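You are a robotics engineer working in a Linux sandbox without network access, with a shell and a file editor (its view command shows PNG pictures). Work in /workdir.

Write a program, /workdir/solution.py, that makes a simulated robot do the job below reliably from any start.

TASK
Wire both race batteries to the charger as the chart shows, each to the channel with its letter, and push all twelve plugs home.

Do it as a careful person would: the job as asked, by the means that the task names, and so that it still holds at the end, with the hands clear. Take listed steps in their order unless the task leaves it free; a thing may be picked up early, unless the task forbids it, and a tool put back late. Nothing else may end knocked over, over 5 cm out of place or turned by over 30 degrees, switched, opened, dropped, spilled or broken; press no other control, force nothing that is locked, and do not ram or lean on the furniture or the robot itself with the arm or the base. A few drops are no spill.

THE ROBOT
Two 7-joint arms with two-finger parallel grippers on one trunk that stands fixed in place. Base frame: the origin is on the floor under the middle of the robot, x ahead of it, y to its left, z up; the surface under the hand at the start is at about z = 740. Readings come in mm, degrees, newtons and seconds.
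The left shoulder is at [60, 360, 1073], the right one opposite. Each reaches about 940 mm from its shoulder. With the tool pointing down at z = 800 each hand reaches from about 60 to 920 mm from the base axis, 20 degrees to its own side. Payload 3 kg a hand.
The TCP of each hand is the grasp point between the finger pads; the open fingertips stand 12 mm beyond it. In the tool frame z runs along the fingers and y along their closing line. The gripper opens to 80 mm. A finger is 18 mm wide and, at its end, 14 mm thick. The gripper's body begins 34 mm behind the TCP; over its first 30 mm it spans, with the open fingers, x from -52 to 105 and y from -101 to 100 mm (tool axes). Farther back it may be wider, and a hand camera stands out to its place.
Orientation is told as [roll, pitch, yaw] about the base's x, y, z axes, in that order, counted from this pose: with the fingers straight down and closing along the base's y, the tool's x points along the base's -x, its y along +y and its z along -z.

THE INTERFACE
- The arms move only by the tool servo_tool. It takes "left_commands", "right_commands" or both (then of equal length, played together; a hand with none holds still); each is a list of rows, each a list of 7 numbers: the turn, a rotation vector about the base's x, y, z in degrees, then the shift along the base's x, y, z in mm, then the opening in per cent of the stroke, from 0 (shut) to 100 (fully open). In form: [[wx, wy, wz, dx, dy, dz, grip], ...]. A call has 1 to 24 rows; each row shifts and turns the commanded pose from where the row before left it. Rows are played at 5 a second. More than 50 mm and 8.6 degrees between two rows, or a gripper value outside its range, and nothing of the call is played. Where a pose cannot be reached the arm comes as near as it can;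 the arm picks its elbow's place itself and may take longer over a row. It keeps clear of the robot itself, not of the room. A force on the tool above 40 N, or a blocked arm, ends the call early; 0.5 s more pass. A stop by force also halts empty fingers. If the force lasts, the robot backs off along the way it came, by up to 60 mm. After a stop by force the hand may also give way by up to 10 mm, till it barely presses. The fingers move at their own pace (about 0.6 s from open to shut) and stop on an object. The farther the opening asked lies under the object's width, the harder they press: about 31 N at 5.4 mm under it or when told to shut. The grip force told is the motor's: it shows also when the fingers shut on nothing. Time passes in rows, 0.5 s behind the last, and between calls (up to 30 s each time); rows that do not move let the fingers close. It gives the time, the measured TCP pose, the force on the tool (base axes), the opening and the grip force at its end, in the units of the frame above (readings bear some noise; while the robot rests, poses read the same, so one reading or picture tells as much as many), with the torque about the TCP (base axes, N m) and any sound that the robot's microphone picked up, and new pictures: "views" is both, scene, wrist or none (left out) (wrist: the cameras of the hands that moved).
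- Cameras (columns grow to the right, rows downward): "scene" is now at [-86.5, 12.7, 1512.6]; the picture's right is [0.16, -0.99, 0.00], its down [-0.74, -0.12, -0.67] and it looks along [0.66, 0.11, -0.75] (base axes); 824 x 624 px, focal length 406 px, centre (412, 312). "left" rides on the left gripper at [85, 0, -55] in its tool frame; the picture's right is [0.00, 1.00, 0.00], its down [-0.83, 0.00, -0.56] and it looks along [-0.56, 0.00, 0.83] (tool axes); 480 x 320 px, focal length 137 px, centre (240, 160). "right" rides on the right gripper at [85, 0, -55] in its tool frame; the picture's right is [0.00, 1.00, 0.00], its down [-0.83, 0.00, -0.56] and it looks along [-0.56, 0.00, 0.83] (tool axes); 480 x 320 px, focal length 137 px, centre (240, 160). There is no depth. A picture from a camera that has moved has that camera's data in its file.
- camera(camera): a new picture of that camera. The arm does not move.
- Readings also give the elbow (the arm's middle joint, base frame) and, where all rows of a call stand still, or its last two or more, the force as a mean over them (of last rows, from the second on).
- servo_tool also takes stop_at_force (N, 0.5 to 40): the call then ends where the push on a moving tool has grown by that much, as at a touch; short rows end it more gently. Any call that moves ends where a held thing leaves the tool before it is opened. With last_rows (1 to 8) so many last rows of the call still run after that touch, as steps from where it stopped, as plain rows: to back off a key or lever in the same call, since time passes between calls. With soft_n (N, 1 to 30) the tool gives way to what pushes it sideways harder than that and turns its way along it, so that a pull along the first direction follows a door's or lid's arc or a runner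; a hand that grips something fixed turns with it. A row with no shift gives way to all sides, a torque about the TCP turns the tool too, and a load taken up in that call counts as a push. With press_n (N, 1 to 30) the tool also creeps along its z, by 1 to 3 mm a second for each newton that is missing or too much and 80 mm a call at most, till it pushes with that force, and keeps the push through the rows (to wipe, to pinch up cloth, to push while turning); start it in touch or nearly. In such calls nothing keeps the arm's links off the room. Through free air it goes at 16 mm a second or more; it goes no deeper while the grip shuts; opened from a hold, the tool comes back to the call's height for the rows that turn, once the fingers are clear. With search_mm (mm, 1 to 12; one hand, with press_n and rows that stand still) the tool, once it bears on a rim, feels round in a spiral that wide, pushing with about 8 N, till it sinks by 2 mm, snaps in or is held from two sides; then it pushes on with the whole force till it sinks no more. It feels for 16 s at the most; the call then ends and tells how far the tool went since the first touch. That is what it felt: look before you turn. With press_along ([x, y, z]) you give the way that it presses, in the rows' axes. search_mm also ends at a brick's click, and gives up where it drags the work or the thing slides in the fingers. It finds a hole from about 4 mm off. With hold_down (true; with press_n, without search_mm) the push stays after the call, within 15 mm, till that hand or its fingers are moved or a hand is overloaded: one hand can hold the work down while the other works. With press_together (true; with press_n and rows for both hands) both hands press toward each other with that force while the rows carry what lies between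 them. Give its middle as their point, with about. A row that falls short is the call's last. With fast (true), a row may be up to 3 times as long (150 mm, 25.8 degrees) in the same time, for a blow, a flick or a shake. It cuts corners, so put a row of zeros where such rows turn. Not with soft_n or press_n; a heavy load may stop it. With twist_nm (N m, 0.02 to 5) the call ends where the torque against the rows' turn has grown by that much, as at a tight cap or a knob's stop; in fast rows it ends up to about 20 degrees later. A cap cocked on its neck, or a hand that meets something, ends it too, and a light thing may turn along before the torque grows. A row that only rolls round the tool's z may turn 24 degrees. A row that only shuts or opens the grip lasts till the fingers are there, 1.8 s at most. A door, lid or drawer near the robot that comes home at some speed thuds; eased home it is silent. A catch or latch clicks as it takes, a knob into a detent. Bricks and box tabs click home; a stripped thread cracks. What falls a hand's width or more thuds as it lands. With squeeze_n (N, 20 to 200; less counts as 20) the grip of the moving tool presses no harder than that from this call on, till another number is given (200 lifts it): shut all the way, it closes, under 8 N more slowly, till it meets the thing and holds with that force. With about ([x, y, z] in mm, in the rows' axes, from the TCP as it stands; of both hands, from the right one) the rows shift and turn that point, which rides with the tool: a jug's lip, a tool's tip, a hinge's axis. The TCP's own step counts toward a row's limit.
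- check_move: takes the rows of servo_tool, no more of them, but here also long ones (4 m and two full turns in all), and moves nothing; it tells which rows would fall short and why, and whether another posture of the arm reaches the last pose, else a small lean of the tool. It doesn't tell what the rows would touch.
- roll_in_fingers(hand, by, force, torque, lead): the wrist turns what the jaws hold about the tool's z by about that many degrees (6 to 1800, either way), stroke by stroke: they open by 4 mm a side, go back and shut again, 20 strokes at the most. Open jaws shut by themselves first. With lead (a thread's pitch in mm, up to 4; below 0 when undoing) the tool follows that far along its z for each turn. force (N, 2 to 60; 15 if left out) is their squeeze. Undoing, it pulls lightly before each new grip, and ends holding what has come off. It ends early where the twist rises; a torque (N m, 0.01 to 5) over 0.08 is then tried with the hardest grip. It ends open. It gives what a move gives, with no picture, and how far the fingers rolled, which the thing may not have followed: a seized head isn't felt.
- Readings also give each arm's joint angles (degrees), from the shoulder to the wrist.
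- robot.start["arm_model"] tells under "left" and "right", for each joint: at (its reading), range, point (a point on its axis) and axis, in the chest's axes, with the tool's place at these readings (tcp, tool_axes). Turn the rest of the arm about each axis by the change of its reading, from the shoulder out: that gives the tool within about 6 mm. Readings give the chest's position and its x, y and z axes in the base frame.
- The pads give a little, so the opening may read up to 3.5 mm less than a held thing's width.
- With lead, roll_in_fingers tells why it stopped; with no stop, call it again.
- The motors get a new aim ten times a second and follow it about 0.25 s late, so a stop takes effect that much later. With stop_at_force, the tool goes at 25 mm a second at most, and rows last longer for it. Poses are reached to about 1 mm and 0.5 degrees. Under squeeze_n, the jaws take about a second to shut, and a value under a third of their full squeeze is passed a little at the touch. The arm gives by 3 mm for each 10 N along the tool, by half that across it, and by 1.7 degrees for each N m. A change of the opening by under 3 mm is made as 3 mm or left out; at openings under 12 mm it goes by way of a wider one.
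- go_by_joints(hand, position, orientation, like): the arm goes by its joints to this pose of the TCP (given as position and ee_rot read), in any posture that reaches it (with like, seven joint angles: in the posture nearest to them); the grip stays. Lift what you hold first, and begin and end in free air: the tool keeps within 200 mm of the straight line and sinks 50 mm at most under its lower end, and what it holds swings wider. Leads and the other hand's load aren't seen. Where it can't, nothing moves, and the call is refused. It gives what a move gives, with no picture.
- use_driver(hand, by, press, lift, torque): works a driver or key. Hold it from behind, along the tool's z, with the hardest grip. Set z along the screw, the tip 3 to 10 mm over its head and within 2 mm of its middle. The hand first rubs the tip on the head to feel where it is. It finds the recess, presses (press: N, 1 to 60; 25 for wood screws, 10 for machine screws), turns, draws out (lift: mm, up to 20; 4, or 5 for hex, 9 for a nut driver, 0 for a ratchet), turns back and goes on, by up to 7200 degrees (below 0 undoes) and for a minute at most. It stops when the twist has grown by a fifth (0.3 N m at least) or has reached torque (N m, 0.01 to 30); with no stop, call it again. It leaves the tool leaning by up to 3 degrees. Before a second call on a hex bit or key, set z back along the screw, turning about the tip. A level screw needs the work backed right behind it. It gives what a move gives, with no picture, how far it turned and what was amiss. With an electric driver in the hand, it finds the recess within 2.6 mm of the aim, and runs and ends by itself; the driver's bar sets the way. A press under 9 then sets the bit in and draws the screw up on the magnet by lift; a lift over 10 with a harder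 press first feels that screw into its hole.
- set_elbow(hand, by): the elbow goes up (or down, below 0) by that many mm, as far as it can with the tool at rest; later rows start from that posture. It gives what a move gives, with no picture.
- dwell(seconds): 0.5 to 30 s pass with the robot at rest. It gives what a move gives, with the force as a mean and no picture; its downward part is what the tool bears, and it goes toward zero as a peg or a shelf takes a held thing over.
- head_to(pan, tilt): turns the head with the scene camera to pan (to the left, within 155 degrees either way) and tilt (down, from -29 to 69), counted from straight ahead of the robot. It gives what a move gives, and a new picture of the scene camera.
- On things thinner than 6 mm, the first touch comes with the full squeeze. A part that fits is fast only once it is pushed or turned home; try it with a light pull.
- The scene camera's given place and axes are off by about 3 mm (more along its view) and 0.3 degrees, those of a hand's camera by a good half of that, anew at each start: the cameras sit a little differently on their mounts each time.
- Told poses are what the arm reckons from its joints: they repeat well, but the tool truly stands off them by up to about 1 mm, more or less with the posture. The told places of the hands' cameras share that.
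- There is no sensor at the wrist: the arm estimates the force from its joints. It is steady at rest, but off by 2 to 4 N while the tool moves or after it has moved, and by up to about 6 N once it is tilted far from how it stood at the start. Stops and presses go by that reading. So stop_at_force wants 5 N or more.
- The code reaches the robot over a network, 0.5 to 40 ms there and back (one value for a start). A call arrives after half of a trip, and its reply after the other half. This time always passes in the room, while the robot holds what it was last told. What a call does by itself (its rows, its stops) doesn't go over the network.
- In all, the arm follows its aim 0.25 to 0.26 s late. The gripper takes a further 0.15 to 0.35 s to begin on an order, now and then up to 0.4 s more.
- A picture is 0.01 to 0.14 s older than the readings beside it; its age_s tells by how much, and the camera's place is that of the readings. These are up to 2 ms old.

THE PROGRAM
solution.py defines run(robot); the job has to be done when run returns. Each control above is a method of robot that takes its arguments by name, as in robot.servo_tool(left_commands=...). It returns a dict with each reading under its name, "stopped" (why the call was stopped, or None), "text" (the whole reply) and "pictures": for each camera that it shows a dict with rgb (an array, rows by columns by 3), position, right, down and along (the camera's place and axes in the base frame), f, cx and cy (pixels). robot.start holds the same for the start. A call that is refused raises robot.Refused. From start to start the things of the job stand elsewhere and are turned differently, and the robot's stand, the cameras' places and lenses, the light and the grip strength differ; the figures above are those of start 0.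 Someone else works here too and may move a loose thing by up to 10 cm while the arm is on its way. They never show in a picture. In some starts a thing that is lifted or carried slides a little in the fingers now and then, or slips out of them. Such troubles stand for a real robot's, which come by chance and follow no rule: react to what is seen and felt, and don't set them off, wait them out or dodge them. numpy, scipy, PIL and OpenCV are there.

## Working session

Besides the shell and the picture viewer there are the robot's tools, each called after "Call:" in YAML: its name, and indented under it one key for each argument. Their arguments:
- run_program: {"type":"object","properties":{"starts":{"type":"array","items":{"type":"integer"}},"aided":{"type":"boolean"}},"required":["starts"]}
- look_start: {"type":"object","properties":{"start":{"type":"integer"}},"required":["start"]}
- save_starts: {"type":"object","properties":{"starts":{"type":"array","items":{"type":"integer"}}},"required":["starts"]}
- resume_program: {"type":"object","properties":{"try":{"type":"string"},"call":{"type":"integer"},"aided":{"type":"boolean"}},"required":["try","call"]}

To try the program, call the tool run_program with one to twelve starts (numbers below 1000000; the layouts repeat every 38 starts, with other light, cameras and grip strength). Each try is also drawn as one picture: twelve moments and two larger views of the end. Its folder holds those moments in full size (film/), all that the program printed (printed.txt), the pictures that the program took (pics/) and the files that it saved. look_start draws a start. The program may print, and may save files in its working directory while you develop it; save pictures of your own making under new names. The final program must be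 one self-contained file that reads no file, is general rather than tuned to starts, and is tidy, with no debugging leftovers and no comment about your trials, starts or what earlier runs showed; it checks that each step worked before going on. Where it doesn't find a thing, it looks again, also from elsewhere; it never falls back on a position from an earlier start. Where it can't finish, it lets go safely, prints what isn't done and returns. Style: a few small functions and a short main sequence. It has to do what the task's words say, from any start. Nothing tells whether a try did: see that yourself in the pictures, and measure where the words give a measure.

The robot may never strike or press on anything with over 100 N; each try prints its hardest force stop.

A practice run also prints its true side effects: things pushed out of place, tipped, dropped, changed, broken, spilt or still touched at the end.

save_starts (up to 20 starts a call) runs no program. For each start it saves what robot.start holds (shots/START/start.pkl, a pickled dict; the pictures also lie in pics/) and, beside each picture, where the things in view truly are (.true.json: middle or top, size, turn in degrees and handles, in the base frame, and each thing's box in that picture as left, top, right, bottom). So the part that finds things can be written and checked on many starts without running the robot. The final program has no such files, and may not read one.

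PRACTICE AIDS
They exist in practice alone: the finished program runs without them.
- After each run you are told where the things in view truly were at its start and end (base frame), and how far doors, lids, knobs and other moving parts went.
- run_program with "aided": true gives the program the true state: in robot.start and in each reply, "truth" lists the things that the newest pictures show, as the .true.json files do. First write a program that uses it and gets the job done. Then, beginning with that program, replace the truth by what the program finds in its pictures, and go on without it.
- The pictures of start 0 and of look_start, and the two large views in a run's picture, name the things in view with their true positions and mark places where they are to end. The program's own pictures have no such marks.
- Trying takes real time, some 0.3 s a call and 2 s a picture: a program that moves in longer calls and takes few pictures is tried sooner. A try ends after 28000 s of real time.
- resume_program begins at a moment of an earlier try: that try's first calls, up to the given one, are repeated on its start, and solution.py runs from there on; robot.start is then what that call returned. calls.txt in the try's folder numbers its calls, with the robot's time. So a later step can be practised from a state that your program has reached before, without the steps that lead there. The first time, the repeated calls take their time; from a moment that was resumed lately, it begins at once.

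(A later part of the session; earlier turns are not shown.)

```bash
cd /workdir; cat dev/p4_hand.py; cat dev/p5_plan.py
```

```text
# ---------------------------------------------------------------- moving a hand

class Hand:
    """One arm: its last readings, the pose that it was last told, and its moves."""

    def __init__(self, robot, side):
        self.robot, self.side = robot, side
        self.sign = 1 if side == "left" else -1
        self.mount = np.zeros(6)
        self.clicked = False
        self.posture = list(robot.start[f"{side}_joint angles"])
        self.read(robot.start)
        self.grip, self.aim = 100.0, np.zeros(6)
        self.resync()

    def read(self, reply):
        self.at = np.array(reply[f"{self.side}_position"], float)
        self.axes = Rotation.from_euler("xyz", reply[f"{self.side}_ee_rot"], degrees=True).as_matrix() * [-1, 1, -1]
        self.gap = reply[f"{self.side}_finger_gap"]
        self.force = np.array(reply[f"{self.side}_wrist_force"], float)
        self.clicked |= "snap" in str(reply.get("heard"))
        self.clock = reply["clock"]  #dbg
        if reply.get("heard") not in (None, "snap") or (reply.get("stopped") and "as much as was asked" not in reply["stopped"]): note("  !", self.side, reply["clock"], "heard", reply.get("heard"), str(reply.get("stopped"))[11:85], self.at, self.force)  #dbg

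    def resync(self):
        """Take the measured pose as the one that the next rows start from."""
        yaw, roll, pitch = Rotation.from_matrix(self.axes * [-1, 1, -1]).as_euler("ZXY", degrees=True)
        self.aim = np.r_[self.at, self.aim[3] + wrap(yaw - self.aim[3]), pitch, roll]

    def wound(self, pose):
        """The same pose, with its yaw counted within the wrist's range."""
        middle = -60.0 * self.sign
        return np.r_[pose[:3], middle + wrap(pose[3] - middle), pose[4:]]

    def steps(self, path, pace, swing=7.0):
        poses = []
        for start, end in zip([self.aim, *path], path):
            change = end - start
            count = int(np.ceil(max(np.linalg.norm(change[:3]) / pace, np.linalg.norm(change[3:]) / swing, 0.1)))
            poses += [start + change * k / count for k in range(1, count + 1)]
        return poses

    def commands(self, poses):
        rows, at, axes = [], self.aim[:3], tool_axes(self.aim)
        for pose in poses:
            turned = Rotation.from_matrix(tool_axes(pose) @ axes.T).as_rotvec(degrees=True)
            rows.append(np.r_[turned, pose[:3] - at, self.grip].tolist())
            at, axes = pose[:3], tool_axes(pose)
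        return {f"{self.side}_commands": rows}

    def reaches(self, *path):
        reply = self.robot.check_move(**self.commands(self.steps(path, 400.0, 70.0)[:24]))
        if "every row is in reach" not in reply["text"]: note("   unreachable", reply["text"][:110])  #dbg
        return "every row is in reach" in reply["text"]

    def play(self, poses, **options):
        """Go through these poses, one to a row. Returns whether nothing stopped the hand."""
        for first in range(0, len(poses), 24):
            part = poses[first:first + 24]
            reply = self.robot.servo_tool(**self.commands(part), **options)
            self.read(reply)
            self.aim = part[-1]
            off = np.degrees(Rotation.from_matrix(self.axes @ tool_axes(self.aim).T).magnitude())
            if reply["stopped"] or "press_n" in options or np.linalg.norm(self.at - self.aim[:3]) > 14 or off > 5:
                if not reply["stopped"] and "press_n" not in options: note("   short", self.aim, self.at, round(off, 1))  #dbg
                self.resync()
                return False
        return True

    def move(self, *path, pace=40.0):
        if not self.play(self.steps(path, pace, swing=min(7.0, 0.45 * pace))):
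            raise Trouble(f"the {self.side} hand was stopped on its way")

    def settle(self, pose):
        """Go to a pose and take out what the arm misses it by."""
        self.move(pose, pace=20.0)
        if np.linalg.norm(pose[:3] - self.at) > 0.4:
            self.move(shifted(self.aim, pose[:3] - self.at))

    def feel(self, shift, force, pace=3.0):
        """Shift the tool slowly till it meets this force. Returns whether it went the whole way."""
        return self.play(self.steps([shifted(self.aim, shift)], pace), stop_at_force=force)

    def lean(self, shift, helper=None):
        """Shift the aim against what stops the tool. A helper keeps its own push only if it gets rows too."""
        rows = self.commands([shifted(self.aim, shift)]) | (helper.commands([helper.aim]) if helper else {})
        reply = self.robot.servo_tool(**rows)
        self.read(reply)
        self.aim = shifted(self.aim, shift)
        if reply["stopped"]:
            self.resync()
        return not reply["stopped"]

    def relax(self):
        self.lean(self.at - self.aim[:3])

    def search(self, direction):
        """Bear on a face and feel round for a hole in it."""
        self.play([self.aim] * 3, press_n=9.0, press_along=direction.tolist(), search_mm=5.0)

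    def waggle(self, direction):
        """Press lightly while circling a little, to work a thing past the rim of its hole."""
        across = np.linalg.svd([direction])[2][1:]
        ring = [shifted(self.aim, 0.7 * turn(angle)[:2, 0] @ across) for angle in range(0, 720, 60)]
        self.play(ring + [self.aim], press_n=10.0, press_along=direction.tolist())

    def jaws(self, gap):
        self.grip = gap / 0.8
        self.play([self.aim])

    def look(self):
        self.play([self.aim])
        return View(self.robot.camera(camera=self.side)["pictures"][self.side], self)

    def rise(self, height):
        """Go up to a height in free air. Where a lead catches the hand, slip out of it sideways."""
        for heading in (90, 180, -90, 0):
            if self.aim[2] > height - 1 or self.feel(UP * (height - self.aim[2]), 9.0, pace=5.0):
                return self.resync()
            note("   caught", self.clock, self.at, self.force)  #dbg
            self.feel(-12 * UP, 9.0, pace=5.0)
            self.feel(45 * turn(heading * self.sign)[:, 0], 9.0, pace=5.0)
        raise Trouble(f"the {self.side} hand is caught")

    def travel(self, pose, height, pace=40.0):
        """Go to a pose by way of a safe height."""
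        self.move(*self.route(self.aim, pose, height), pace=pace)

    def unwind(self, pose):
        """Go to an upright pose by the joints, in a posture like the first."""
        self.read(self.robot.go_by_joints(hand=self.side, position=pose[:3].tolist(), orientation=[0.0, 0.0, float(pose[3])], like=self.posture))
        self.aim = pose
        self.resync()

    @staticmethod
    def route(start, end, height):
        return [raised(start, height), raised(end, height), end]


# ---------------------------------------------------------------- choosing grasps

RELEASE_GAP = 19.0
RAISED = 14.0  # a plug whose axis is higher above the mat than this lies on something


@dataclass(frozen=True)
class Grasp:
    """How the fingers take a plug.

    They lean toward its tip, and with flip the camera is at the tip's end. Where room is short,
    they are rolled about the plug's axis, skewed about the upright or set farther back.
    """
    lean: float
    flip: bool = False
    roll: float = 0.0
    skew: float = 0.0
    back: float = 0.0

    @property
    def gap(self):
        return 24.0 + abs(self.skew) / 4

    def pose(self, plug):
        plug = swivelled(plug, self.skew)
        sin, cos, tilt = np.sin(np.radians(self.lean)), np.cos(np.radians(self.lean)), np.tan(np.radians(self.roll))
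        height = 12 * cos + 9 * abs(sin) + (self.gap / 2 + 14) * abs(tilt) + 1.0 - PLUG_HALF_HEIGHT
        at = plug.outward([-3.5 - self.back - 12 * max(sin, 0) - 9 * cos, -height * tilt, height])
        if self.flip:
            return np.r_[at, plug.yaw + 180, self.lean - plug.pitch, -self.roll]
        return np.r_[at, plug.yaw, plug.pitch - self.lean, self.roll]

    def pick(self, hand, plug):
        return hand.wound(self.pose(plug))


@dataclass
class Plan:
    """A grasp and the pose that it brings the plug to: home in its socket or, as a detour, on a better place of the mat."""
    grasp: Grasp
    goal: np.ndarray
    detour: bool = False


CHARGER_GRASPS = [Grasp(0), Grasp(15), Grasp(0, True)]
BATTERY_GRASPS = [Grasp(20), Grasp(25), Grasp(15), Grasp(30, back=3)]
DETOUR_GRASPS = [Grasp(*choice) for choice in itertools.product((0, 15, 30, -15), (False, True), (0, -8, 8), (0, -15, 15, -30, 30))
                 if not (choice[2] and abs(choice[3]) > 15)]


def room(poses, gap, obstacles, clutter=()):
    """How much room the hand has to spare in these poses; below zero it is too tight."""
    if clearance(finger_points(gap), poses, [*obstacles, *clutter]) < 0.3:
        return -1.0
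    return min(clearance(HAND_BODY, poses, obstacles) - 3.0, clearance(HAND_BODY, poses, clutter) + 3.0, 6.0)


def room_to_pick(hand, bench, grasp, plug, clutter):
    pick = grasp.pick(hand, plug)
    return room([pick], grasp.gap, bench.obstacles(), clutter) if -203 < hand.sign * pick[3] < 100 else -1.0


def seat_poses(hand, bench, key, grasp, facing, rolled=False):
    """The poses in which a grasp has a plug home in its socket.

    At a battery, roomy ones come first in which the hand lies about this many degrees from straight ahead of the plug.
    """
    socket, obstacles = bench.socket(*key), bench.obstacles()
    if key[0] == "charger":
        poses = {facing: hand.wound(grasp.pose(socket))}
    else:
        sides = range(60, 181, 15) if key[2] != "white" else [180] if rolled else [90]
        poses = {side: grasp.pose(Frame(socket.at, socket.yaw - 90 + hand.sign * side, 87.0)) for side in sides}
    seats = []
    for side, pose in poses.items():
        near = shifted(pose, -3.0 * socket.axes[:, 0])
        if (spare := room([near, backed(near, 12)], RELEASE_GAP, obstacles)) >= 0:
            seats.append((abs(side - facing) / 20 - spare, pose))
    return [pose for _, pose in sorted(seats, key=lambda seat: seat[0])]


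def free_places(hand, bench, key, plug, clutter):
    """Places on the mat that a plug could be brought to, first those beside the charger that are near to it."""
    board, solids = bench.board, bench.bodies() + clutter
    spots = np.array(list(itertools.product(range(-100, 131, 10), range(170, 301, 10), range(-120, 121, 15))), float)
    best = [np.clip(board.inward(plug.at)[0], -10, 30), 230, 15]
    spots = spots[np.argsort(abs(spots - best) @ [0.5, 1, 1])] * [1, hand.sign, hand.sign]
    if key[0] != "charger":
        tether = board.inward(bench.socket("charger", *key[1:]).at)
        spots = spots[np.linalg.norm(spots[:, :2] - tether[:2], axis=1) < CABLE_REACH]
    line = np.linspace([-50, 0, 0], [20, 0, 0], 8)
    for x, y, yaw in spots:
        place = Frame(board.outward([x, y, PLUG_HALF_HEIGHT]), board.yaw + yaw)
        if min(box.distance(place.outward(line)).min() for box in solids) > 12:
            yield place


def plans(hand, bench, key, plug, clutter, facing, direct):
    """Ways to bring a plug from where it lies toward its socket, the simplest first."""
    seats = {grasp: seat_poses(hand, bench, key, grasp, facing)[:2]
             for grasp in (CHARGER_GRASPS if key[0] == "charger" else BATTERY_GRASPS)}
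    grasps = [grasp for grasp in seats if seats[grasp]]
    if direct and plug.at[2] < bench.mat + RAISED:
        picks = [(abs(skew) / 10 + 3 * grasp.flip - min(spare, 4) / 2, skew, grasp) for skew in (0, -10, 10, -20, 20) for grasp in grasps
                 if (spare := room_to_pick(hand, bench, replace(grasp, skew=skew), plug, clutter)) >= 1]
        for _, skew, grasp in sorted(picks, key=lambda pick: pick[0]):
            yield from (Plan(replace(grasp, skew=skew), seat) for seat in seats[grasp])
    firsts = [(abs(first.roll) / 4 + first.skew ** 2 / 100 + abs(first.lean - 5) / 20 + 3 * first.flip - min(spare, 3), first)
              for first in DETOUR_GRASPS if (spare := room_to_pick(hand, bench, first, plug, clutter)) >= 0]
    firsts = [first for _, first in sorted(firsts, key=lambda pair: pair[0])]
    places = (place for place in free_places(hand, bench, key, plug, clutter) if np.linalg.norm(place.at - plug.at) > 12
              and any(room_to_pick(hand, bench, grasp, place, clutter) >= 1.5 for grasp in grasps if not grasp.flip))
    for place in itertools.islice(places, 3 if firsts else 0):
        fitting = (first for first in firsts if room_to_pick(hand, bench, replace(first, skew=0), place, clutter) >= 0)
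        for first in itertools.islice(fitting, 3):
            yield Plan(first, replace(first, skew=0).pick(hand, place), detour=True)


def choose_plan(hand, bench, key, plug, clutter, facing, direct):
    """The first plan whose poses the arm can reach."""
    for plan in itertools.islice(plans(hand, bench, key, plug, clutter, facing, direct), 40):
        pick = plan.grasp.pick(hand, plug)
        if hand.reaches(*hand.route(hand.aim, pick, bench.safe), *hand.route(pick, plan.goal, bench.safe)):
            return plan
    raise Trouble("the plug lies where it cannot be gripped")
```

```bash
cd /workdir; cat dev/p6_task.py
```

```text
# ---------------------------------------------------------------- looking

SURVEY = [(-60, 10, 95, 0, 0), (-50, 40, 75, 60, 0), (-40, 55, 65, 0, -20), (-25, 75, 60, 0, 0), (-50, 95, 75, -70, 0)]
OUTLOOKS = [(0, 170, 125, -90, 20), (-50, 150, 125, 0, 20), (10, 270, 125, -90, 20), (40, 200, 125, 0, 10),
            (-25, 60, 125, 0, 0), (-130, 150, 125, -60, 25)]


def board_pose(hand, bench, x, y, z, yaw, pitch):
    """A pose given for the left hand in the board's frame, mirrored for the right."""
    return np.r_[bench.board.outward([x, hand.sign * y, z]), bench.board.yaw + hand.sign * yaw, pitch, 0]


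def park(hand):
    pose = np.array([520.0, 430.0 * hand.sign, TABLE_HEIGHT + 220, -30.0 * hand.sign, 0, 0])
    try:
        hand.travel(pose, TABLE_HEIGHT + 170)
    except Trouble:
        hand.unwind(pose)


def find_bench(robot, home):
    for pan, tilt in ((0, 45), (20, 45), (-20, 45), (0, 35), (0, 58)):
        view = View(robot.head_to(pan=pan, tilt=tilt)["pictures"]["scene"])
        batteries = spot_batteries(view, TABLE_HEIGHT + BOARD_THICKNESS)
        if batteries:
            bench = Bench(batteries, home)
            bench.parts["charger"] = Frame(bench.board.outward([33, 0, SOCKET_HEIGHT["charger"]]), bench.board.yaw)
            return bench
    raise Trouble("the batteries are not to be seen")


def survey(hand, bench):
    """Measure the batteries and the charger with this hand's camera, and the camera's place on the hand."""
    hand.grip, views = 100.0, []
    groups = [[part] for part in bench.parts]
    for pose in SURVEY:
        hand.travel(board_pose(hand, bench, *pose), 0 if views else bench.safe)
        views.append(hand.look())
        if len(views) == 1:
            for part in bench.parts:
                search_part(bench, part, views[0], 32 if part == "charger" else 20)
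    fit_parts(bench, groups, views, hand.mount, reach=8.0)
    seen = fit_parts(bench, groups, views, hand.mount, reach=4.0)
    note("survey", hand.clock, seen, hand.mount.round(2), {k: (v.at.round(1).tolist(), round(v.yaw, 1)) for k, v in bench.parts.items()})  #dbg
    if min(seen) < 2:
        raise Trouble("the sockets are not plainly seen")


def follow_board(hand, bench, key):
    """Look at the sockets again, as pushes may have shifted the board or a battery in its tray."""
    hand.grip = 100.0
    y = hand.sign * bench.board.inward(bench.socket(*key).at)[1]
    hand.travel(board_pose(hand, bench, -25, y, 125, 0, 0), bench.safe)
    view, before, was = hand.look(), dict(bench.parts), bench.socket(*key).at
    for reach in (6.0, 16.0):
        (seen,) = fit_parts(bench, [list(before)], [view], reach=reach)
        if seen > 1:
            break
    if key[0] != "charger":
        fit_parts(bench, [[key[0]]], [view], reach=4.0)
    note("follow", hand.clock, seen, (bench.socket(*key).at - was).round(1), round(bench.parts[key[0]].yaw - before[key[0]].yaw, 1))  #dbg
    if np.linalg.norm(bench.socket(*key).at - was) < 0.8:
        bench.parts = before
    show(view, {}, hand)  #dbg


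def locate(hand, bench, key):
    """A loose plug of this socket's colour, the view that shows it, and boxes round the other loose plugs."""
    colour = key[2]
    hand.grip = 100.0
    for outlook in OUTLOOKS:
        hand.travel(board_pose(hand, bench, *outlook), bench.safe)
        view = hand.look()
        centre = bench.board.outward([-20, hand.sign * 160, 0])
        loose = {name: find_plugs(view, bench, name, centre, 240) for name in COLOURS}
        show(view, loose, hand)  #dbg
        count = sum((part, *key[1:]) not in bench.home for part in (key[1], "charger"))
        plugs = [plug for _, plug in sorted(loose[colour], key=lambda found: -found[0])][:count]
        if len(plugs) == 2 and hand.sign * plugs[0].inward(plugs[1].at)[1] < 0:
            plugs.reverse()
        if plugs:
            return plugs[0], view, [plug_box(plug, name) for name in COLOURS for _, plug in loose[name] if plug is not plugs[0]]
    raise Trouble(f"no loose {colour} plug is to be seen")


# ---------------------------------------------------------------- gripping plugs

CARRY_PACE = 10.0  # mm a row: the lead drags round the battery's corner, and must do so gently


def check_held(hand, widest=12.8):
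    if not 8.5 < hand.gap < widest:
        raise Trouble(f"the fingers do not hold the plug squarely (gap {hand.gap} mm)")


def straddle(hand, bench, colour, plug, view, grasp):
    """Look at a plug again from close by and set the open fingers astride it. Returns where it lies."""
    hand.grip = 55.0
    hand.travel(shifted(replace(grasp, lean=0, roll=0).pick(hand, plug), 50 * UP), bench.safe)
    close = hand.look()
    seen, scores = fit_plug([view, close], bench, colour, plug)
    show(close, {colour: [(scores[1], seen)]}, hand)  #dbg
    turned = wrap(plug.yaw - seen.yaw)
    if scores[1] < 0.35 or abs(turned) > 20:
        raise Trouble("the plug is not where it was seen")
    plug = swivelled(seen, np.clip(turned, -4, 4) if grasp.skew else 0, -seen.pitch)
    plug.at[2] = max(bench.mat + PLUG_HALF_HEIGHT, plug.at[2] - 9)
    pick = grasp.pick(hand, plug)
    hand.grip = grasp.gap / 0.8
    hand.settle(shifted(pick, 14 * UP))
    hand.feel(-14 * UP, 8.0, pace=3.0)
    return plug


def lay_down(hand, bench, pose):
    """Set what the fingers hold on the mat, with the tool in this pose."""
    hand.travel(shifted(pose, 10 * UP), bench.mat + (45 if hand.aim[2] < bench.mat + 30 else 90), pace=CARRY_PACE)
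    hand.feel(-10 * UP, 6.0, pace=3.0)


def grip(hand, plug, grasp):
    """Close on the plug between the fingers; one that lay askew gets a second squeeze to lie flat.

    Returns by how much the tool misses the grasp, in its own axes.
    """
    if hand.at[2] > grasp.pose(plug)[2] + 1.8:
        raise Crowded("a finger has come down on something")
    hand.jaws(0)
    if grasp.skew or hand.gap > 11.5:
        hand.jaws(hand.gap + 4)
        hand.jaws(0)
    check_held(hand)
    miss = (hand.at - grasp.pose(plug)[:3]) @ hand.axes * [1, 0, 1]
    note("   gripped", hand.clock, hand.gap, miss.round(1))  #dbg
    return miss


# ---------------------------------------------------------------- seating plugs

def stand_by(helper, bench, key):
    """Wait over the charger's top, as near to this socket as leaves room for the other hand."""
    charger = bench.parts["charger"]
    y = np.clip(CHANNEL_SOCKETS[key[1]][key[2]] + 128 * helper.sign, -100, 100)
    helper.grip = 0.0
    helper.travel(np.r_[charger.outward([40, y, CHARGER_BOX[1][2] + 24]), charger.yaw - 90 * helper.sign, -45, 0], bench.safe + 20)


@contextmanager
def held_down(helper):
    """While this lasts, the waiting hand bears on the charger and draws it back against the push."""
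    if helper is None:
        yield
        return
    rest = helper.force
    try:
        if helper.feel(-16 * UP, 5.0, pace=1.5):
            raise Trouble("the charger's top was not felt")
        for depth in (7, 2, 2, 2):
            if not helper.lean(-depth * UP) or (helper.force - rest) @ UP > 17:
                break
        helper.lean([-3.0, 0, 0])
        note("   hold", helper.clock, helper.force - rest)  #dbg
        yield
    finally:
        helper.relax()
        helper.move(shifted(helper.aim, 12 * UP))


def push_in(hand, helper, axis, rest, end):
    """Push a plug that is in its socket on, in steps that give way sideways, till it clicks, sticks or is at the end."""
    with held_down(helper):
        hand.resync()
        load = np.zeros(3)
        for _ in range(18):
            push = -load @ axis
            if hand.clicked or push > 31 or (hand.at - end) @ axis > 0:
                break
            side = load + push * axis
            if not hand.lean((3.0 if push < 9 else 1.5) * axis + 0.12 * side * max(1 - 3 / (np.linalg.norm(side) + 0.1), 0), helper):
                break
            load = hand.force - rest
            note("     step", (hand.at - end + 4 * axis).round(1), load.round(1))  #dbg
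        hand.relax()


def push_home(hand, helper, axis, nose, seat):
    """Push the held plug along the axis till it clicks. If it does not, draw it out again."""
    def depth():
        return (hand.at - seat[:3]) @ axis + nose

    hand.clicked = False
    for _ in range(3):
        rest = hand.force
        hand.feel((nose - depth()) * axis, 9.0, pace=1.2)
        note("   entered", hand.clock, "depth", round(depth(), 1), (hand.at - seat[:3]).round(1))  #dbg
        seat = shifted(seat, min(depth() + 2.5, 0) * axis)  # an early touch shows that the plug stands farther out
        touch = depth()
        for work in (hand.search, hand.waggle):
            if not hand.clicked and depth() < 4.0:
                work(axis)
                note("  ", work.__name__, hand.clock, "depth", round(depth(), 1), (hand.at - seat[:3]).round(1), (hand.force - rest).round(1))  #dbg
        if not hand.clicked and depth() > min(touch + 1.8, 4.0):
            sunk = depth() - touch
            push_in(hand, helper, axis, rest, seat[:3] + 4 * axis)
            if not hand.clicked and sunk > 2.4 and depth() < nose + 3:
                note("   regrip", hand.clock, (hand.at - seat[:3]).round(1))  #dbg
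                hand.jaws(16)
                hand.move(shifted(hand.aim, -4 * axis))
                hand.jaws(0)
                seat = shifted(seat, -4 * axis)
                push_in(hand, helper, axis, rest, seat[:3] + 7 * axis)
        note("   pushed", hand.clock, hand.clicked, (hand.at - seat[:3]).round(1), hand.gap)  #dbg
        if hand.clicked:
            return True
        spy(hand, None, seat)  #dbg
        slid = depth() > nose + 2
        hand.relax()
        hand.move(shifted(hand.aim, -(max(depth(), 0) + 6) * axis), pace=3.0)
        spy(hand, None, seat)  #dbg
        if slid or hand.gap < 8.5:
            break
        hand.settle(shifted(seat, -(nose + 6) * axis))
    return False


def carry(hand, bench, key, over):
    """Bring the held plug over its socket by a way on which its lead does not hook round a battery.

    The lead of an inner charger socket has to cross the battery, so it goes high and turns last, to come down on top.
    """
    lifted = raised(hand.aim, bench.mat + 85)
    if key[0] != "charger":
        hand.move(lifted, pace=25.0)
    elif abs(CHANNEL_SOCKETS[key[1]][key[2]]) < 45:
        high = raised(over, bench.mat + 150)
        hand.move(raised(lifted, high[2]), pace=25.0)
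        hand.move(np.r_[high[:3], lifted[3:]], high, pace=15.0)
    else:
        ahead = max(bench.board.inward(lifted[:3])[0] + 30, 0)
        hand.move(lifted, shifted(lifted, -ahead * bench.board.axes[:, 0]), pace=25.0)
    hand.move(over, pace=CARRY_PACE)


def insert(hand, helper, bench, key, seat):
    """Carry the held plug to its socket and push it home. Returns whether it clicked."""
    axis, nose = bench.socket(*key).axes[:, 0], NOSE[key[2]]
    before = shifted(seat, -(nose + 6) * axis)
    carry(hand, bench, key, shifted(before, 45 * UP - 6 * axis))
    check_held(hand)
    hand.move(shifted(before, -6 * axis), pace=CARRY_PACE)
    hand.settle(before)
    check_held(hand)
    spy(hand, key, seat)  #dbg
    return push_home(hand, helper, axis, nose, seat)


def let_go(hand, bench):
    hand.jaws(RELEASE_GAP)
    hand.feel(-(25 if abs(hand.aim[4]) < 30 else 60) * hand.axes[:, 2], 9.0, pace=5.0)
    hand.rise(bench.safe)


def try_plug(hand, helper, bench, key, facing, direct):
    """Find a plug, grip it and put it home, or else on a better place; if it does not go home, lay it down again."""
    colour = key[2]
    plug, view, clutter = locate(hand, bench, key)
    plan = choose_plan(hand, bench, key, plug, clutter, facing, direct)
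    note("plan", key, tuple(plan.grasp.__dict__.values()), bench.board.inward(plan.goal[:3]).round(), plan.goal[3:].round(), plan.detour)  #dbg
    plug = straddle(hand, bench, colour, plug, view, plan.grasp)
    if plan.detour:
        hand.jaws(0)
        check_held(hand, widest=24.0)
        lay_down(hand, bench, plan.goal)
        return
    miss = grip(hand, plug, plan.grasp)
    pick, seats = hand.aim, [plan.goal]
    if key[0] != "charger" and colour == "white" and hand.gap < 10.5:
        seats = seat_poses(hand, bench, key, replace(plan.grasp, skew=0), facing, rolled=True) + seats
    try:
        if not any(insert(hand, helper, bench, key, shifted(seat, tool_axes(seat) @ miss)) for seat in seats):
            raise Trouble("the plug did not click home")
    except Trouble:
        if hand.gap > 1.5:
            lay_down(hand, bench, pick)
        raise
    bench.home.add(key)
    let_go(hand, bench)


def connect(hand, helper, bench, key):
    """Put one plug home, trying anew with a fresh look after each trouble."""
    shaken, direct = bool(bench.home), True
    for facing in (90, 90, 90, 135, 135, 180, 90, 135):
        try:
            if shaken:
                follow_board(hand, bench, key)
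            if helper:
                stand_by(helper, bench, key)
            try_plug(hand, helper, bench, key, facing, direct)
            shaken, direct = False, True
        except Trouble as trouble:
            print(f"{key[2]} plug of {key[1]}: {trouble}")
            shaken, direct = True, not isinstance(trouble, Crowded)
        if key in bench.home:
            break
        hand.jaws(26)
        hand.rise(bench.safe)
    if helper:
        park(helper)


ORDER = {"A": ("white", "black", "red"), "B": ("red", "white", "black")}


def wire(hand, helper, bench, letter):
    """Wire one battery, lead by lead."""
    for colour in ORDER[letter]:
        at_charger, at_battery = ("charger", letter, colour), (letter, letter, colour)
        if at_charger not in bench.home:
            connect(hand, helper, bench, at_charger)
        if at_charger in bench.home and at_battery not in bench.home:
            connect(hand, None, bench, at_battery)
    follow_board(hand, bench, (letter, letter, "white"))  #dbg
    park(hand)


def run(robot):
    hands, home = {"A": Hand(robot, "left"), "B": Hand(robot, "right")}, set()
    for hand in hands.values():
        park(hand)
    rough = find_bench(robot, home)
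    benches = {letter: Bench(rough.parts, home) for letter in "AB"}
    for letter in "BA":
        if letter not in OPT.get("sides", "AB"): continue  #dbg
        STATE["bench"] = benches[letter]  #dbg
        survey(hands[letter], benches[letter])
        park(hands[letter])
    for letter, other in ("AB", "BA"):
        if letter not in OPT.get("sides", "AB"): continue  #dbg
        STATE["bench"] = benches[letter]  #dbg
        wire(hands[letter], hands[other], benches[letter], letter)
    print("home:", len(home))
```

```bash
cd /workdir; cat dev/p2_view.py dev/p3_plug.py
```

```text
# ---------------------------------------------------------------- pictures

class View:
    """A picture and its camera. A hand's picture also knows the tool's pose and the finger gap."""

    def __init__(self, picture, hand=None):
        self.rgb = np.asarray(picture["rgb"], np.float32)
        self.f, self.centre = picture["f"], np.array([picture["cx"], picture["cy"]]) - 0.5
        self.told = (np.array(picture["position"], float),
                     np.stack([picture["right"], picture["down"], picture["along"]], 1))
        self.at, self.axes = self.told
        self.signs = None
        if hand is not None:
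            self.tcp, self.tool, self.gap = hand.at, hand.axes, hand.gap
            self.correct(hand.mount)

    def correct(self, mount):
        """Allow for the camera's shift and turn on its mount, both in the camera's own axes."""
        at, axes = self.told
        self.at = at + axes @ mount[:3]
        self.axes = axes @ Rotation.from_rotvec(mount[3:], degrees=True).as_matrix()

    def pixel(self, points):
        local = (points - self.at) @ self.axes
        return self.centre + self.f * local[..., :2] / np.maximum(local[..., 2:], 5.0)

    def sample(self, image, points):
        """The image's values where a grid of points appears; zero outside the picture."""
        pixel = np.clip(self.pixel(points), -9, 9999).astype(np.float32)
        return cv2.remap(image, pixel[..., 0], pixel[..., 1], cv2.INTER_LINEAR)

    def cover(self, *shapes):
        """The pixels that these convex shapes hide."""
        mask = np.zeros(self.rgb.shape[:2], np.uint8)
        for points in shapes:
            cv2.fillConvexPoly(mask, cv2.convexHull(np.rint(self.pixel(points)).astype(np.int32)), 1)
        return mask > 0

    def own_hand(self, margin=2.0):
        side = self.gap / 2
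        finger = np.vstack([corners((-9 - margin, side - 1, -8), (9 + margin, side + 14 + margin, 12 + margin)),
                            corners((-11, side + 3, -36), (11, side + 28, -30))])
        shapes = (finger, finger * [1, -1, 1], corners((-25, -104, -50), (23, 104, -34)))
        return self.cover(*[self.tcp + shape @ self.tool.T for shape in shapes])


def plane(frame, xs, ys):
    """A grid of points in a frame's x-y plane; rows run along x."""
    x, y = np.meshgrid(xs, ys, indexing="ij")
    return frame.outward(np.stack([x, y, 0 * x], -1))


def spot_batteries(view, mat):
    """Rough frames of both batteries from a wide view: the nearest blue and green bars."""
    grid = plane(Frame(UP * (mat + SOCKET_HEIGHT["A"])), np.arange(300, 1000, 3), np.arange(-700, 700, 3))
    r, g, b = np.moveaxis(np.log(view.sample(view.rgb, grid) + 8), -1, 0)
    found = {}
    for letter, mask in (("A", (b - r > 0.55) & (b - g > 0.2)), ("B", (g - r > 0.5) & (g - b > 0.3))):
        labels, count = ndimage.label(ndimage.binary_closing(mask, iterations=2))
        blobs = [grid[labels == k] for k in range(1, count + 1)]
        bars = [blob.mean(0) for blob in blobs if 250 < len(blob) < 1400 and np.ptp(blob[:, 1]) > 100]
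        if not bars:
            return None
        found[letter] = min(bars, key=lambda point: point[0])
    across = found["A"] - found["B"]
    if not 130 < np.linalg.norm(across) < 260:
        return None
    yaw = (np.degrees(np.arctan2(across[1], across[0])) % 180.0) - 90.0
    return {letter: Frame(Frame(point, yaw).outward([10, -16, 0]), yaw) for letter, point in found.items()}


PAINT = {"red": (160, 35, 30), "black": (20, 20, 22), "white": (178, 180, 177),
         "A": (33, 80, 142), "B": (32, 110, 52), "charger": (36, 41, 48)}


def socket_pattern(part, colour, step):
    """How a socket looks from straight in front; columns run along the slot."""
    line = (np.arange(4 * int(19 / step)) + 0.5) * step / 4
    along, across = np.meshgrid(line - line.mean(), line - line.mean())
    radius = np.hypot(along, across)
    image = np.full(radius.shape + (3,), PAINT[part], np.float32)
    image[radius < 8.0] = PAINT["white"]
    if colour == "white":
        image[(abs(along) < 5.2) & (abs(across) < 3.0)] = PAINT["black"]
    else:
        image[(radius < 7.6) & (radius > 3.1)] = PAINT[colour]
        image[radius < 2.5] = PAINT["black"]
    return cv2.GaussianBlur(cv2.resize(image, None, fx=0.25, fy=0.25, interpolation=cv2.INTER_AREA), (0, 0), 0.6 / step)


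def socket_match(view, socket, part, colour, reach, step=0.5):
    """How well a socket's pattern fits at each point of its face within reach, and those points."""
    pattern = socket_pattern(part, colour, step)
    line = np.arange(len(pattern) + 2 * int(reach / step)) * step
    along, across = np.meshgrid(line - line.mean(), line - line.mean())
    grid = socket.outward(np.stack([0 * along, along, across], -1))
    match = cv2.matchTemplate(view.sample(view.rgb, grid), pattern, cv2.TM_CCOEFF_NORMED)
    return match, ndimage.uniform_filter(grid, (2, 2, 1))[len(pattern) // 2:, len(pattern) // 2:]


def sight_socket(view, socket, part, colour, reach):
    """The pixel of a socket's middle, or None where it is not plainly seen."""
    sight = socket.at - view.at
    if sight @ socket.axes[:, 0] < 0.33 * np.linalg.norm(sight) or np.linalg.norm(sight) > 270:
        return None
    match, grid = socket_match(view, socket, part, colour, reach)
    row, column = np.unravel_index(match.argmax(), match.shape)
    if match.max() < 0.72 or min(row, column) == 0 or max(row, column) == len(match) - 1:
        return None
    point = grid[row, column].copy()
    for (before, best, after), way in ((match[row - 1:row + 2, column], grid[1, 0] - grid[0, 0]),
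                                       (match[row, column - 1:column + 2], grid[0, 1] - grid[0, 0])):
        point += way * 0.5 * (before - after) / min(before - 2 * best + after, -1e-6)
    return view.pixel(point)


def marks(bench, part):
    """The empty sockets of a part that stand out from their ground."""
    return [key for key in bench.sockets(part) if key not in bench.home and (part, key[2]) != ("charger", "black")]


def search_part(bench, part, view, reach):
    """Move a part's frame to where its red and white sockets fit best, within reach of where it was."""
    start = bench.parts[part]
    redness = np.log(view.rgb[..., 0] + 8) - np.log(view.rgb[..., 1] + 8)
    maps = {"red": np.clip(redness / 0.6, 0, 1), "black": np.clip(1 - view.rgb.max(-1) / 80, 0, 1),
            "white": np.clip(view.rgb.min(-1) / 110, 0, 1)}
    ring = [(np.cos(a), np.sin(a)) for a in np.arange(8) * np.pi / 4]
    line = np.arange(-reach, reach + 1, 1.5)
    shifts = plane(Frame(np.zeros(3)), line, line)
    best = (-np.inf, start)
    for yaw in start.yaw + np.arange(-6, 7, 2.0):
        bench.parts[part] = Frame(start.at, yaw)
        score = 0
        for key in marks(bench, part):
            socket = bench.socket(*key)
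            for (radius, weight), (c, s) in itertools.product(((6.0, 1.0), (10.5, -1.0)), ring):
                score = score + weight * view.sample(maps[key[2]], socket.outward([0, radius * c, radius * s]) + shifts)
        if np.max(score) > best[0]:
            best = (np.max(score), Frame(start.at + shifts.reshape(-1, 3)[np.argmax(score)], yaw))
    bench.parts[part] = best[1]


def fit_parts(bench, groups, views, mount=None, reach=6.0):
    """Move each group of parts as one piece to fit its sockets in these views.

    Given a mount, fit it and the mat's height too. Returns how many sightings of each group agree with the fit.
    """
    sightings = [(view, key, sight_socket(view, bench.socket(*key), part, key[2], reach))
                 for view in views for part in bench.parts for key in marks(bench, part)]
    sightings = [sighting for sighting in sightings if sighting[2] is not None]
    before = dict(bench.parts)
    spread = np.array([12.0, 8.0, 1.5] * len(groups) + ([] if mount is None else [2, 2, 2.5, 0.25, 0.25, 0.25, 4]))
    start = np.zeros(len(spread))
    if mount is not None:
        start[-7:-1] = mount

    def misfit(values):
        rise = 0.0 if mount is None else values[-1]
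        for group, (x, y, yaw) in zip(groups, values[:3 * len(groups)].reshape(-1, 3)):
            middle = np.mean([before[part].at for part in group], axis=0)
            moved = Frame(middle + [x, y, rise], yaw)
            bench.parts.update({part: Frame(moved.outward(before[part].at - middle), before[part].yaw + yaw) for part in group})
        if mount is not None:
            mount[:] = values[-7:-1]
            for view in views:
                view.correct(mount)
        errors = [(view.pixel(bench.socket(*key).at) - pixel) / 0.4 for view, key, pixel in sightings]
        return np.concatenate(errors + [values / spread])

    errors = misfit(least_squares(misfit, start, loss="soft_l1").x)[:2 * len(sightings)].reshape(-1, 2)
    agree = [key[0] for (_, key, _), error in zip(sightings, errors) if np.linalg.norm(error) < 4]
    DEBUG.append(("fit", [(key[0][0] + key[1] + key[2][0], (0.4 * error).round(1).tolist()) for (_, key, _), error in zip(sightings, errors)]))  #dbg
    return [sum(part in group for part in agree) for group in groups]


# ---------------------------------------------------------------- finding plugs

def on_board(view, bench, low, high):
    """The pixels whose rays meet the mat's plane between these bounds."""
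    rows, columns = np.indices(view.rgb.shape[:2])
    rays = np.dstack([columns - view.centre[0], rows - view.centre[1], np.full(rows.shape, view.f)]) @ view.axes.T
    points = bench.board.inward(view.at + rays * (view.at[2] - bench.mat) / np.maximum(-rays[..., 2:], 1e-3))
    return np.all((points[..., :2] > low) & (points[..., :2] < high), axis=-1)


def colour_signs(view, bench):
    """For each plug colour and for gold, an image from -1 (not that colour) to 1; 0 where it can't be told."""
    if view.signs is None:
        log = np.log(view.rgb + 6)
        hand = view.own_hand()
        bodies = view.cover(*[box.corners() for box in bench.bodies() + bench.seated()])
        mat = on_board(view, bench, (-140, -380), (140, 380)) & ~(hand | bodies)
        log -= np.median(log[mat if mat.sum() > 500 else ~hand], axis=0)
        soft = cv2.GaussianBlur(log, (0, 0), 1.0)
        plain = ((np.ptp(soft, axis=-1) < 0.09) & (abs(soft.mean(-1)) < 0.5) & ~(hand | bodies)).astype(np.float32)
        light = cv2.GaussianBlur(plain * log.mean(-1), (0, 0), 12) / (cv2.GaussianBlur(plain, (0, 0), 12) + 0.01)
        r, g, b = np.moveaxis(log, -1, 0) - light
        tint = soft[..., 0] - soft[..., 1]
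        signs = {"red": (r - g - 0.5) / 0.3,
                 "black": np.min([(9 * np.clip(tint, -0.025, 0.08) - g - 0.58) / 0.25, (-0.1 - g) / 0.12, (0.35 - r + g) / 0.1], 0),
                 "white": np.minimum((r - 0.6 * b - 0.09) / 0.09, (0.42 - np.maximum(r - b, r - g)) / 0.1),
                 "gold": np.minimum(r - b - 0.28, g - b - 0.17) / 0.15}
        view.signs = {name: np.where(hand | bodies, 0, np.clip(sign, -1, 1)).astype(np.float32)
                      for name, sign in signs.items()}
    return view.signs


def plug_shapes(colour):
    """The convex pieces of a plug: body, tail, a stub of cable and nose."""
    ring = np.array([(0, np.cos(a), np.sin(a)) for a in np.arange(6) * np.pi / 3])
    body = corners((-PLUG_BODY, -6, -PLUG_HALF_HEIGHT), (0, 6, PLUG_HALF_HEIGHT))
    tail = np.vstack([3.8 * ring - [PLUG_BODY, 0, 0], 2.4 * ring - [PLUG_TAIL, 0, 0]])
    cable = np.vstack([1.6 * ring - [PLUG_TAIL, 0, 0], 1.6 * ring - [PLUG_TAIL + 15, 0, 0]])
    if colour == "white":
        return body, tail, cable, corners((0, -4.6, -2.7), (NOSE[colour], 4.6, 2.7))
    return body, tail, cable, np.vstack([2 * ring, 2 * ring + [NOSE[colour] - 0.5, 0, 0]])


def coverage(outline, pixels):
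    """How much of each pixel lies inside the convex hull of some image points."""
    hull = cv2.convexHull(outline.astype(np.float32))[:, 0].astype(float)
    edges = np.roll(hull, -1, 0) - hull
    normals = edges[:, ::-1] * [-1, 1] / (np.linalg.norm(edges, axis=1, keepdims=True) + 1e-9)
    depth = (pixels @ normals.T - (hull * normals).sum(1)).min(1)
    return np.clip(0.5 + depth / 1.5, 0, 1)


def plug_scorer(view, bench, colour, near):
    """A function that tells which share of a plug's outline in this view is filled with the right colours.

    A patch of the colour that is much wider than a plug scores less.
    """
    signs, shapes = colour_signs(view, bench), plug_shapes(colour)
    region = view.cover(near.outward(corners((-56, -17, -9), (24, 17, 15))))
    pixels = np.argwhere(region)[:, ::-1].astype(float)
    own, gold = signs[colour][region], signs["gold"][region]
    full = cv2.contourArea(cv2.convexHull(view.pixel(near.outward(shapes[0])).astype(np.float32))) * 1.25 + 1
    beside = near.outward(np.linspace([(-24, y, 0) for y in (-36, -14, 14, 36)], [(0, y, 0) for y in (-36, -14, 14, 36)], 12))
    spill = np.maximum(view.sample(signs[colour], beside), 0).mean(0).reshape(2, 2).min(1).max()

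    def score(plug):
        body, tail, cable, nose = (coverage(view.pixel(plug.outward(points)), pixels) for points in shapes)
        rest = np.maximum(np.maximum(body, tail), 0.7 * cable)
        if colour == "white":
            return np.maximum(rest, nose) @ own / full - spill
        return (rest @ own + 2.5 * np.maximum(nose - rest, 0) @ gold) / full - spill
    return score


def fit_plug(views, bench, colour, guess):
    """The frame near a guess in which a plug fits these views best, and its score in each of them."""
    scorers = [plug_scorer(view, bench, colour, guess) for view in views]
    stiff = 0.002 if len(views) > 1 else 0.05

    def plug_at(v):
        return swivelled(replace(guess, at=guess.at + v[:3]), 3 * v[3], 3 * v[4])

    def cost(v):
        return stiff * (np.hypot(v[2], 0.5) + np.hypot(v[4], 0.5)) - np.mean([score(plug_at(v)) for score in scorers])

    simplex = np.vstack([np.zeros(5), 2.0 * np.eye(5)])
    best = minimize(cost, np.zeros(5), method="Nelder-Mead",
                    options={"initial_simplex": simplex, "xatol": 0.1, "fatol": 1e-3, "maxfev": 300})
    plug = plug_at(best.x)
    return plug, [score(plug) for score in scorers]


def plug_guesses(view, bench, colour, centre, reach, height):
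    """Frames where a plug of this colour may lie, the likeliest first."""
    line = np.arange(-reach, reach + 1, 1.5)
    grid = plane(Frame(np.r_[centre[:2], height]), line, line)
    signs = colour_signs(view, bench)
    own, gold = ((view.sample(signs[name], grid) + 1) * (view.sample(abs(signs[name]) + 1, grid) > 1) / 2
                 for name in (colour, "gold"))
    offsets = plane(Frame(np.zeros(3)), *[np.arange(-33, 34, 1.5)] * 2)
    yaws, scores = np.arange(0, 360, 10.0), []
    for yaw in yaws:
        x, y, _ = np.moveaxis(offsets @ turn(yaw), -1, 0)
        zones = ((abs(x) < 11) & (abs(y) < 5.5), (abs(x) < 12) & (abs(abs(y) - 13) < 2.5), (abs(x + 21) < 8) & (abs(y) < 2),
                 (abs(x + 25) < 5) & (abs(abs(y) - 6.5) < 1.5), (abs(x - 27) < 4) & (abs(y) < 4), (abs(x - 19) < 6) & (abs(y) < 2))
        body, flanks, tail, neck, ahead, pin = (zone.astype(np.float32) / zone.sum() for zone in zones)
        score = cv2.filter2D(own, -1, body - 0.5 * flanks + 0.15 * (tail - neck - ahead))
        scores.append(score if colour == "white" else score + cv2.filter2D(gold, -1, 0.25 * pin))
    best, which = np.max(scores, 0), np.argmax(scores, 0)
    x, y, _ = np.moveaxis(bench.board.inward(grid), -1, 0)
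    peaks = np.argwhere((best == ndimage.maximum_filter(best, 11)) & (best > 0.5) & (x > -165) & (x < 148) & (abs(y) < 430))
    peaks = sorted(map(tuple, peaks), key=lambda peak: -best[peak])[:6]
    return [Frame(grid[peak], yaws[which[peak]]) for peak in peaks]


def find_plugs(view, bench, colour, centre, reach):
    """The loose plugs of one colour that a view shows within reach of a point, each with its score."""
    found = []
    for middle in plug_guesses(view, bench, colour, centre, reach, bench.mat + PLUG_HALF_HEIGHT):
        shoulder = PLUG_BODY / 2 - (NOSE[colour] / 3 if colour == "white" else 0)
        guesses = [Frame(Frame(middle.at, yaw).outward([shoulder, 0, 0]), yaw) for yaw in (middle.yaw, middle.yaw + 180)]
        fits = [fit_plug([view], bench, colour, guess) for guess in guesses
                if plug_scorer(view, bench, colour, guess)(guess) > -0.1]
        if fits:
            plug, (score,) = max(fits, key=lambda fit: fit[1])
            DEBUG.append(("plug", colour, plug.outward([-9.5 if colour != "white" else -12.5, 0, 0]).round(1), round(wrap(plug.yaw)), np.round([f[1][0] for f in fits], 2).tolist()))  #dbg
            if score > 0.42 and abs(bench.board.inward(plug.at)[0]) < 162 and all(np.linalg.norm(plug.at - other.at) > 9 for _, other in found):
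                found.append((score, plug))
    return found
```

```bash
cd /workdir; cat dev/dbg.py dev/build.py dev/mk.py dev/sum.py dev/log.sh; ls; ls dev; ls runs 2>/dev/null | tail -20; cat dev/t5.py
```

```text
# ---------------------------------------------------------------- development aids
import pickle
from PIL import Image
np.set_printoptions(suppress=True, precision=1, linewidth=250)
DEBUG, OPT, COUNT, STATE = [], {}, [0], {}
def note(*a): print(*a, flush=True)
def show(view, loose, hand):
    s = 2; im = cv2.resize(view.rgb.astype('u1'), None, fx=s, fy=s, interpolation=cv2.INTER_CUBIC)
    truth = [t for t in STATE.get('truth') or [] if t['name'].endswith('plug')]
    out = []
    for colour, found in loose.items():
        for score, p in found:
            for pts in plug_shapes(colour):
                h = cv2.convexHull((((view.pixel(p.outward(pts)) + .5) * s - .5) * 16).astype(np.int32)); cv2.polylines(im, [h], True, (0, 255, 255), 1, cv2.LINE_AA, 4)
            c = p.outward([-9.5 if colour != 'white' else -12.5, 0, 0]); rel = STATE['bench'].board.inward(c)
            txt = '%s %.2f (%.0f %.0f %.0f) h%.0f p%.0f' % (colour[0], score, *rel, wrap(p.yaw), p.pitch)
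            T = [t for t in truth if colour in t['name']]
            if T:
                t = min(T, key=lambda t: np.linalg.norm(c - t['centre'])); e = c - t['centre']
                txt += ' e(%.0f %.0f %.0f)' % tuple(e)
            out.append(txt)
    COUNT[0] += 1; note('  see#%d' % COUNT[0], hand.clock, ' | '.join(out))
    Image.fromarray(im).save('see%03d.jpg' % COUNT[0], quality=85)
    v = View.__new__(View); v.__dict__.update(view.__dict__); v.rgb = view.rgb.astype('u1'); v.signs = None
    b = STATE['bench']
    pickle.dump(dict(view=v.__dict__, parts={k: (f.at, f.yaw) for k, f in b.parts.items()}, home=set(b.home), sign=hand.sign, truth=truth, all=STATE.get('truth')), open('see%03d.pkl' % COUNT[0], 'wb'))
    DEBUG.clear()
class Spy:
    def __init__(s, robot): s.r = robot; s.start = robot.start; s.Refused = robot.Refused
    def __getattr__(s, name):
        def call(**k):
            r = getattr(s.r, name)(**k)
            if name == 'camera': STATE['truth'] = r.get('truth')
            return r
        return call
def spy(hand, key, seat):
    """picture from the hand and truth of the held plug against its socket"""
    key = STATE['key'] = key or STATE['key']
    view = View(hand.robot.camera(camera=hand.side)["pictures"][hand.side], hand); show(view, {}, hand)
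    T = [t for t in STATE.get('truth') or [] if t['name'] == key[2] + ' plug']
    if T:
        want = STATE['bench'].socket(*key).outward([-9.5 if key[2] != 'white' else -12.5, 0, 0]) + hand.at - seat[:3]
        t = min(T, key=lambda t: np.linalg.norm(want - t['centre']))
        note('   held: truth-want', (t['centre'] - want).round(0), 'tilt', t.get('tilt'), 'yaw', t.get('yaw'))
_run = run
def run(robot):
    key = tuple(robot.start['left_position']) + tuple(robot.start['right_position'])
    for k, o in OPTIONS:
        if k is None or np.abs(np.subtract(k, key)).max() < 0.6: OPT.update(o)
    note('options', OPT)
    _run(Spy(robot))
    print(' ' * 1500)
def restore(robot, pkl, side):
    """hand, bench from a saved view"""
    d = pickle.load(open('/workdir/runs/' + pkl, 'rb')); robot.start = robot.dwell(seconds=0.5)
    bench = STATE['bench'] = Bench({k: Frame(*v) for k, v in d['parts'].items()}, set(d['home']))
    h = Hand(robot, side); h.aim = h.wound(h.aim); at, axes = d['view']['told']
    h.mount[:] = np.r_[(d['view']['at'] - at) @ axes, Rotation.from_matrix(axes.T @ d['view']['axes']).as_rotvec(degrees=True)]
    return h, bench
def truth(robot, side, name):
    return [(t['centre'], t['yaw'], t['tilt']) for t in robot.camera(camera=side)['truth'] if t['name'] == name]
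"""python3 dev/build.py [final] ; options per start from dev/opts.py"""
import sys,glob,pickle,re
src=''.join(open(f).read() for f in sorted(glob.glob('/workdir/dev/p[1-9]_*.py')))
if sys.argv[1:]==['final']:
    src=''.join(l for l in src.splitlines(True) if '#dbg' not in l)
else:
    ns={}; exec(open('/workdir/dev/opts.py').read(),ns); O=[]
    for k,o in ns['OPTS'].items():
        if k is None: O.append((None,o)); continue
        s=pickle.load(open(f'/workdir/shots/{k%38}/start.pkl','rb')); O.append((tuple(s['left_position'])+tuple(s['right_position']),o))
    src+=open('/workdir/dev/dbg.py').read()+'OPTIONS = %r\n'%O
compile(src,'solution.py','exec'); open('/workdir/solution.py','w').write(src); print(len(src.splitlines()),'lines')
"""python3 dev/mk.py exp.py : library + an experiment's run()"""
import sys,glob
src=''.join(open(f).read() for f in sorted(glob.glob('/workdir/dev/p[1-9]_*.py')))+open('/workdir/dev/dbg.py').read()+'OPTIONS=[]\n'+open(sys.argv[1]).read()+'\n_r=run\ndef run(robot):\n    _r(robot)\n'
compile(src,'solution.py','exec'); open('/workdir/solution.py','w').write(src)
"""one line per try: plans, troubles, stops"""
import sys,re,glob
for run in sorted(sum((glob.glob('runs/'+g) for g in sys.argv[1:]),[])):
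    out=[]
    for l in open(f'{run}/printed.txt'):
        m=re.search(r"plan \('(\w+)', '(.)', '(\w+)'\).* (True|False)$",l.strip())
        if m: out.append(' '+m.group(1)[0]+m.group(3)[0]+('~' if m.group(4)=='True' else ''))
        elif re.search(r'pushed \S+ True',l): out.append('+')
        elif re.search(r'pushed \S+ False',l): out.append('-')
        elif l.lstrip().startswith('search'): out.append('s')
        elif l.lstrip().startswith('waggle'): out.append('w')
        elif 'regrip' in l: out.append('R')
        elif 'caught' in l and l.startswith(' '): out.append('C')
        elif 'heard' in l and 'heard None' not in l and 'snap' not in l: out.append('[%s]'%l.split('heard')[1][:12])
        elif re.match(r'\w+ plug of',l): out.append('{%s}'%' '.join(l.split(':')[1].split()[-3:]))
        elif l.startswith('home') or 'Error' in l or l.startswith('not '): out.append(' '+l.strip())
    s=''.join(out); s=re.sub(r'((?: \w+~?)?\{[^}]*\})\1+',lambda m:m.group(1)+'x%d'%(len(m.group(0))//len(m.group(1))),s)
    print(run[5:]+':'+s)
#!/bin/bash
# compact log of a run: dev/log.sh NAME [width] [extra pattern to drop]
sed -e 's/np.float64//g; s/, 0.0, 0, 0.0)/)/g; s/False/F/g; s/True/T/g; s/array(//g; s/  */ /g; s/heard None //; s/row [0-9]* (\(left\|right\) hand): //; s/it sank and bears again.*; th[e]* /sank /; s/\.\([] ]\)/\1/g; s/\[ /[/g; s/ p-\?0 / /g; s/truth-want //' runs/$1/printed.txt | grep -v '^ *$' | grep -v '^ see#[0-9]* [0-9.]* *$' | grep -v "^ step\|^options\|^survey\|^ hold\|sank${3:+\|$3}" | uniq | cut -c1-${2:-170}
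dev
dev_old1
dev_old2
dev_old3
dev_old4
dev_old5
pics
runs
shots
solution.py
start0
v
build.py
dbg.py
e1.py
e10.py
e11.py
e2.py
e3.py
e4.py
e5.py
e6.py
e7.py
e8.py
e9.py
geo.py
lib0.py
log.sh
mk.py
mont.py
moved.py
off.py
opts.py
p1_geo.py
p2_view.py
p3_plug.py
p4_hand.py
p5_plan.py
p6_task.py
sum.py
t1.py
t2.py
t3.py
t4.py
t5.py
t_coarse.py
031_start10
031_start2
031_start3
031_start4
031_start5
031_start8
031_start9
032_start1
032_start2
032_start3
032_start4
032_start5
032_start8
033_start2
034_start11
034_start12
034_start13
034_start14
034_start15
034_start16
src=open('/workdir/dev/t2.py').read().split("if __name__")[0]; exec(src)
L=[(-114,216,-90),(-72,216,-90),(83,216,-90),(125,216,-90)]
def fmap(key,clutter):
    cl=[plug_box(lying(x,h.sign*y,h.sign*a),'red') for x,y,a in clutter]
    gs=[g for g in BATTERY_GRASPS if seat_poses(h,b,key,g,90)]; print(key,[g.lean for g in gs])
    for y in range(180,251,10):
        print(y,' '.join(''.join(str(min([abs(s)//10 for s in (0,-10,10,-20,20,-30,30) if any(room_to_pick(h,b,replace(g,skew=s),lying(x,h.sign*y,h.sign*a),cl)>=1 for g in gs)],default='.')) for a in (0,15,30,45)) for x in range(-40,61,20)))
b.home|={('charger','A','white')}; fmap(('A','A','white'),L)
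b.home|={('A','A','white'),('charger','A','black')}; fmap(('A','A','black'),L[:2])
b.home|={('charger','B','red')}; h.sign=-1; fmap(('B','B','red'),L)
b.home|={('B','B','red'),('charger','B','white')}; fmap(('B','B','white'),L[:2])
```

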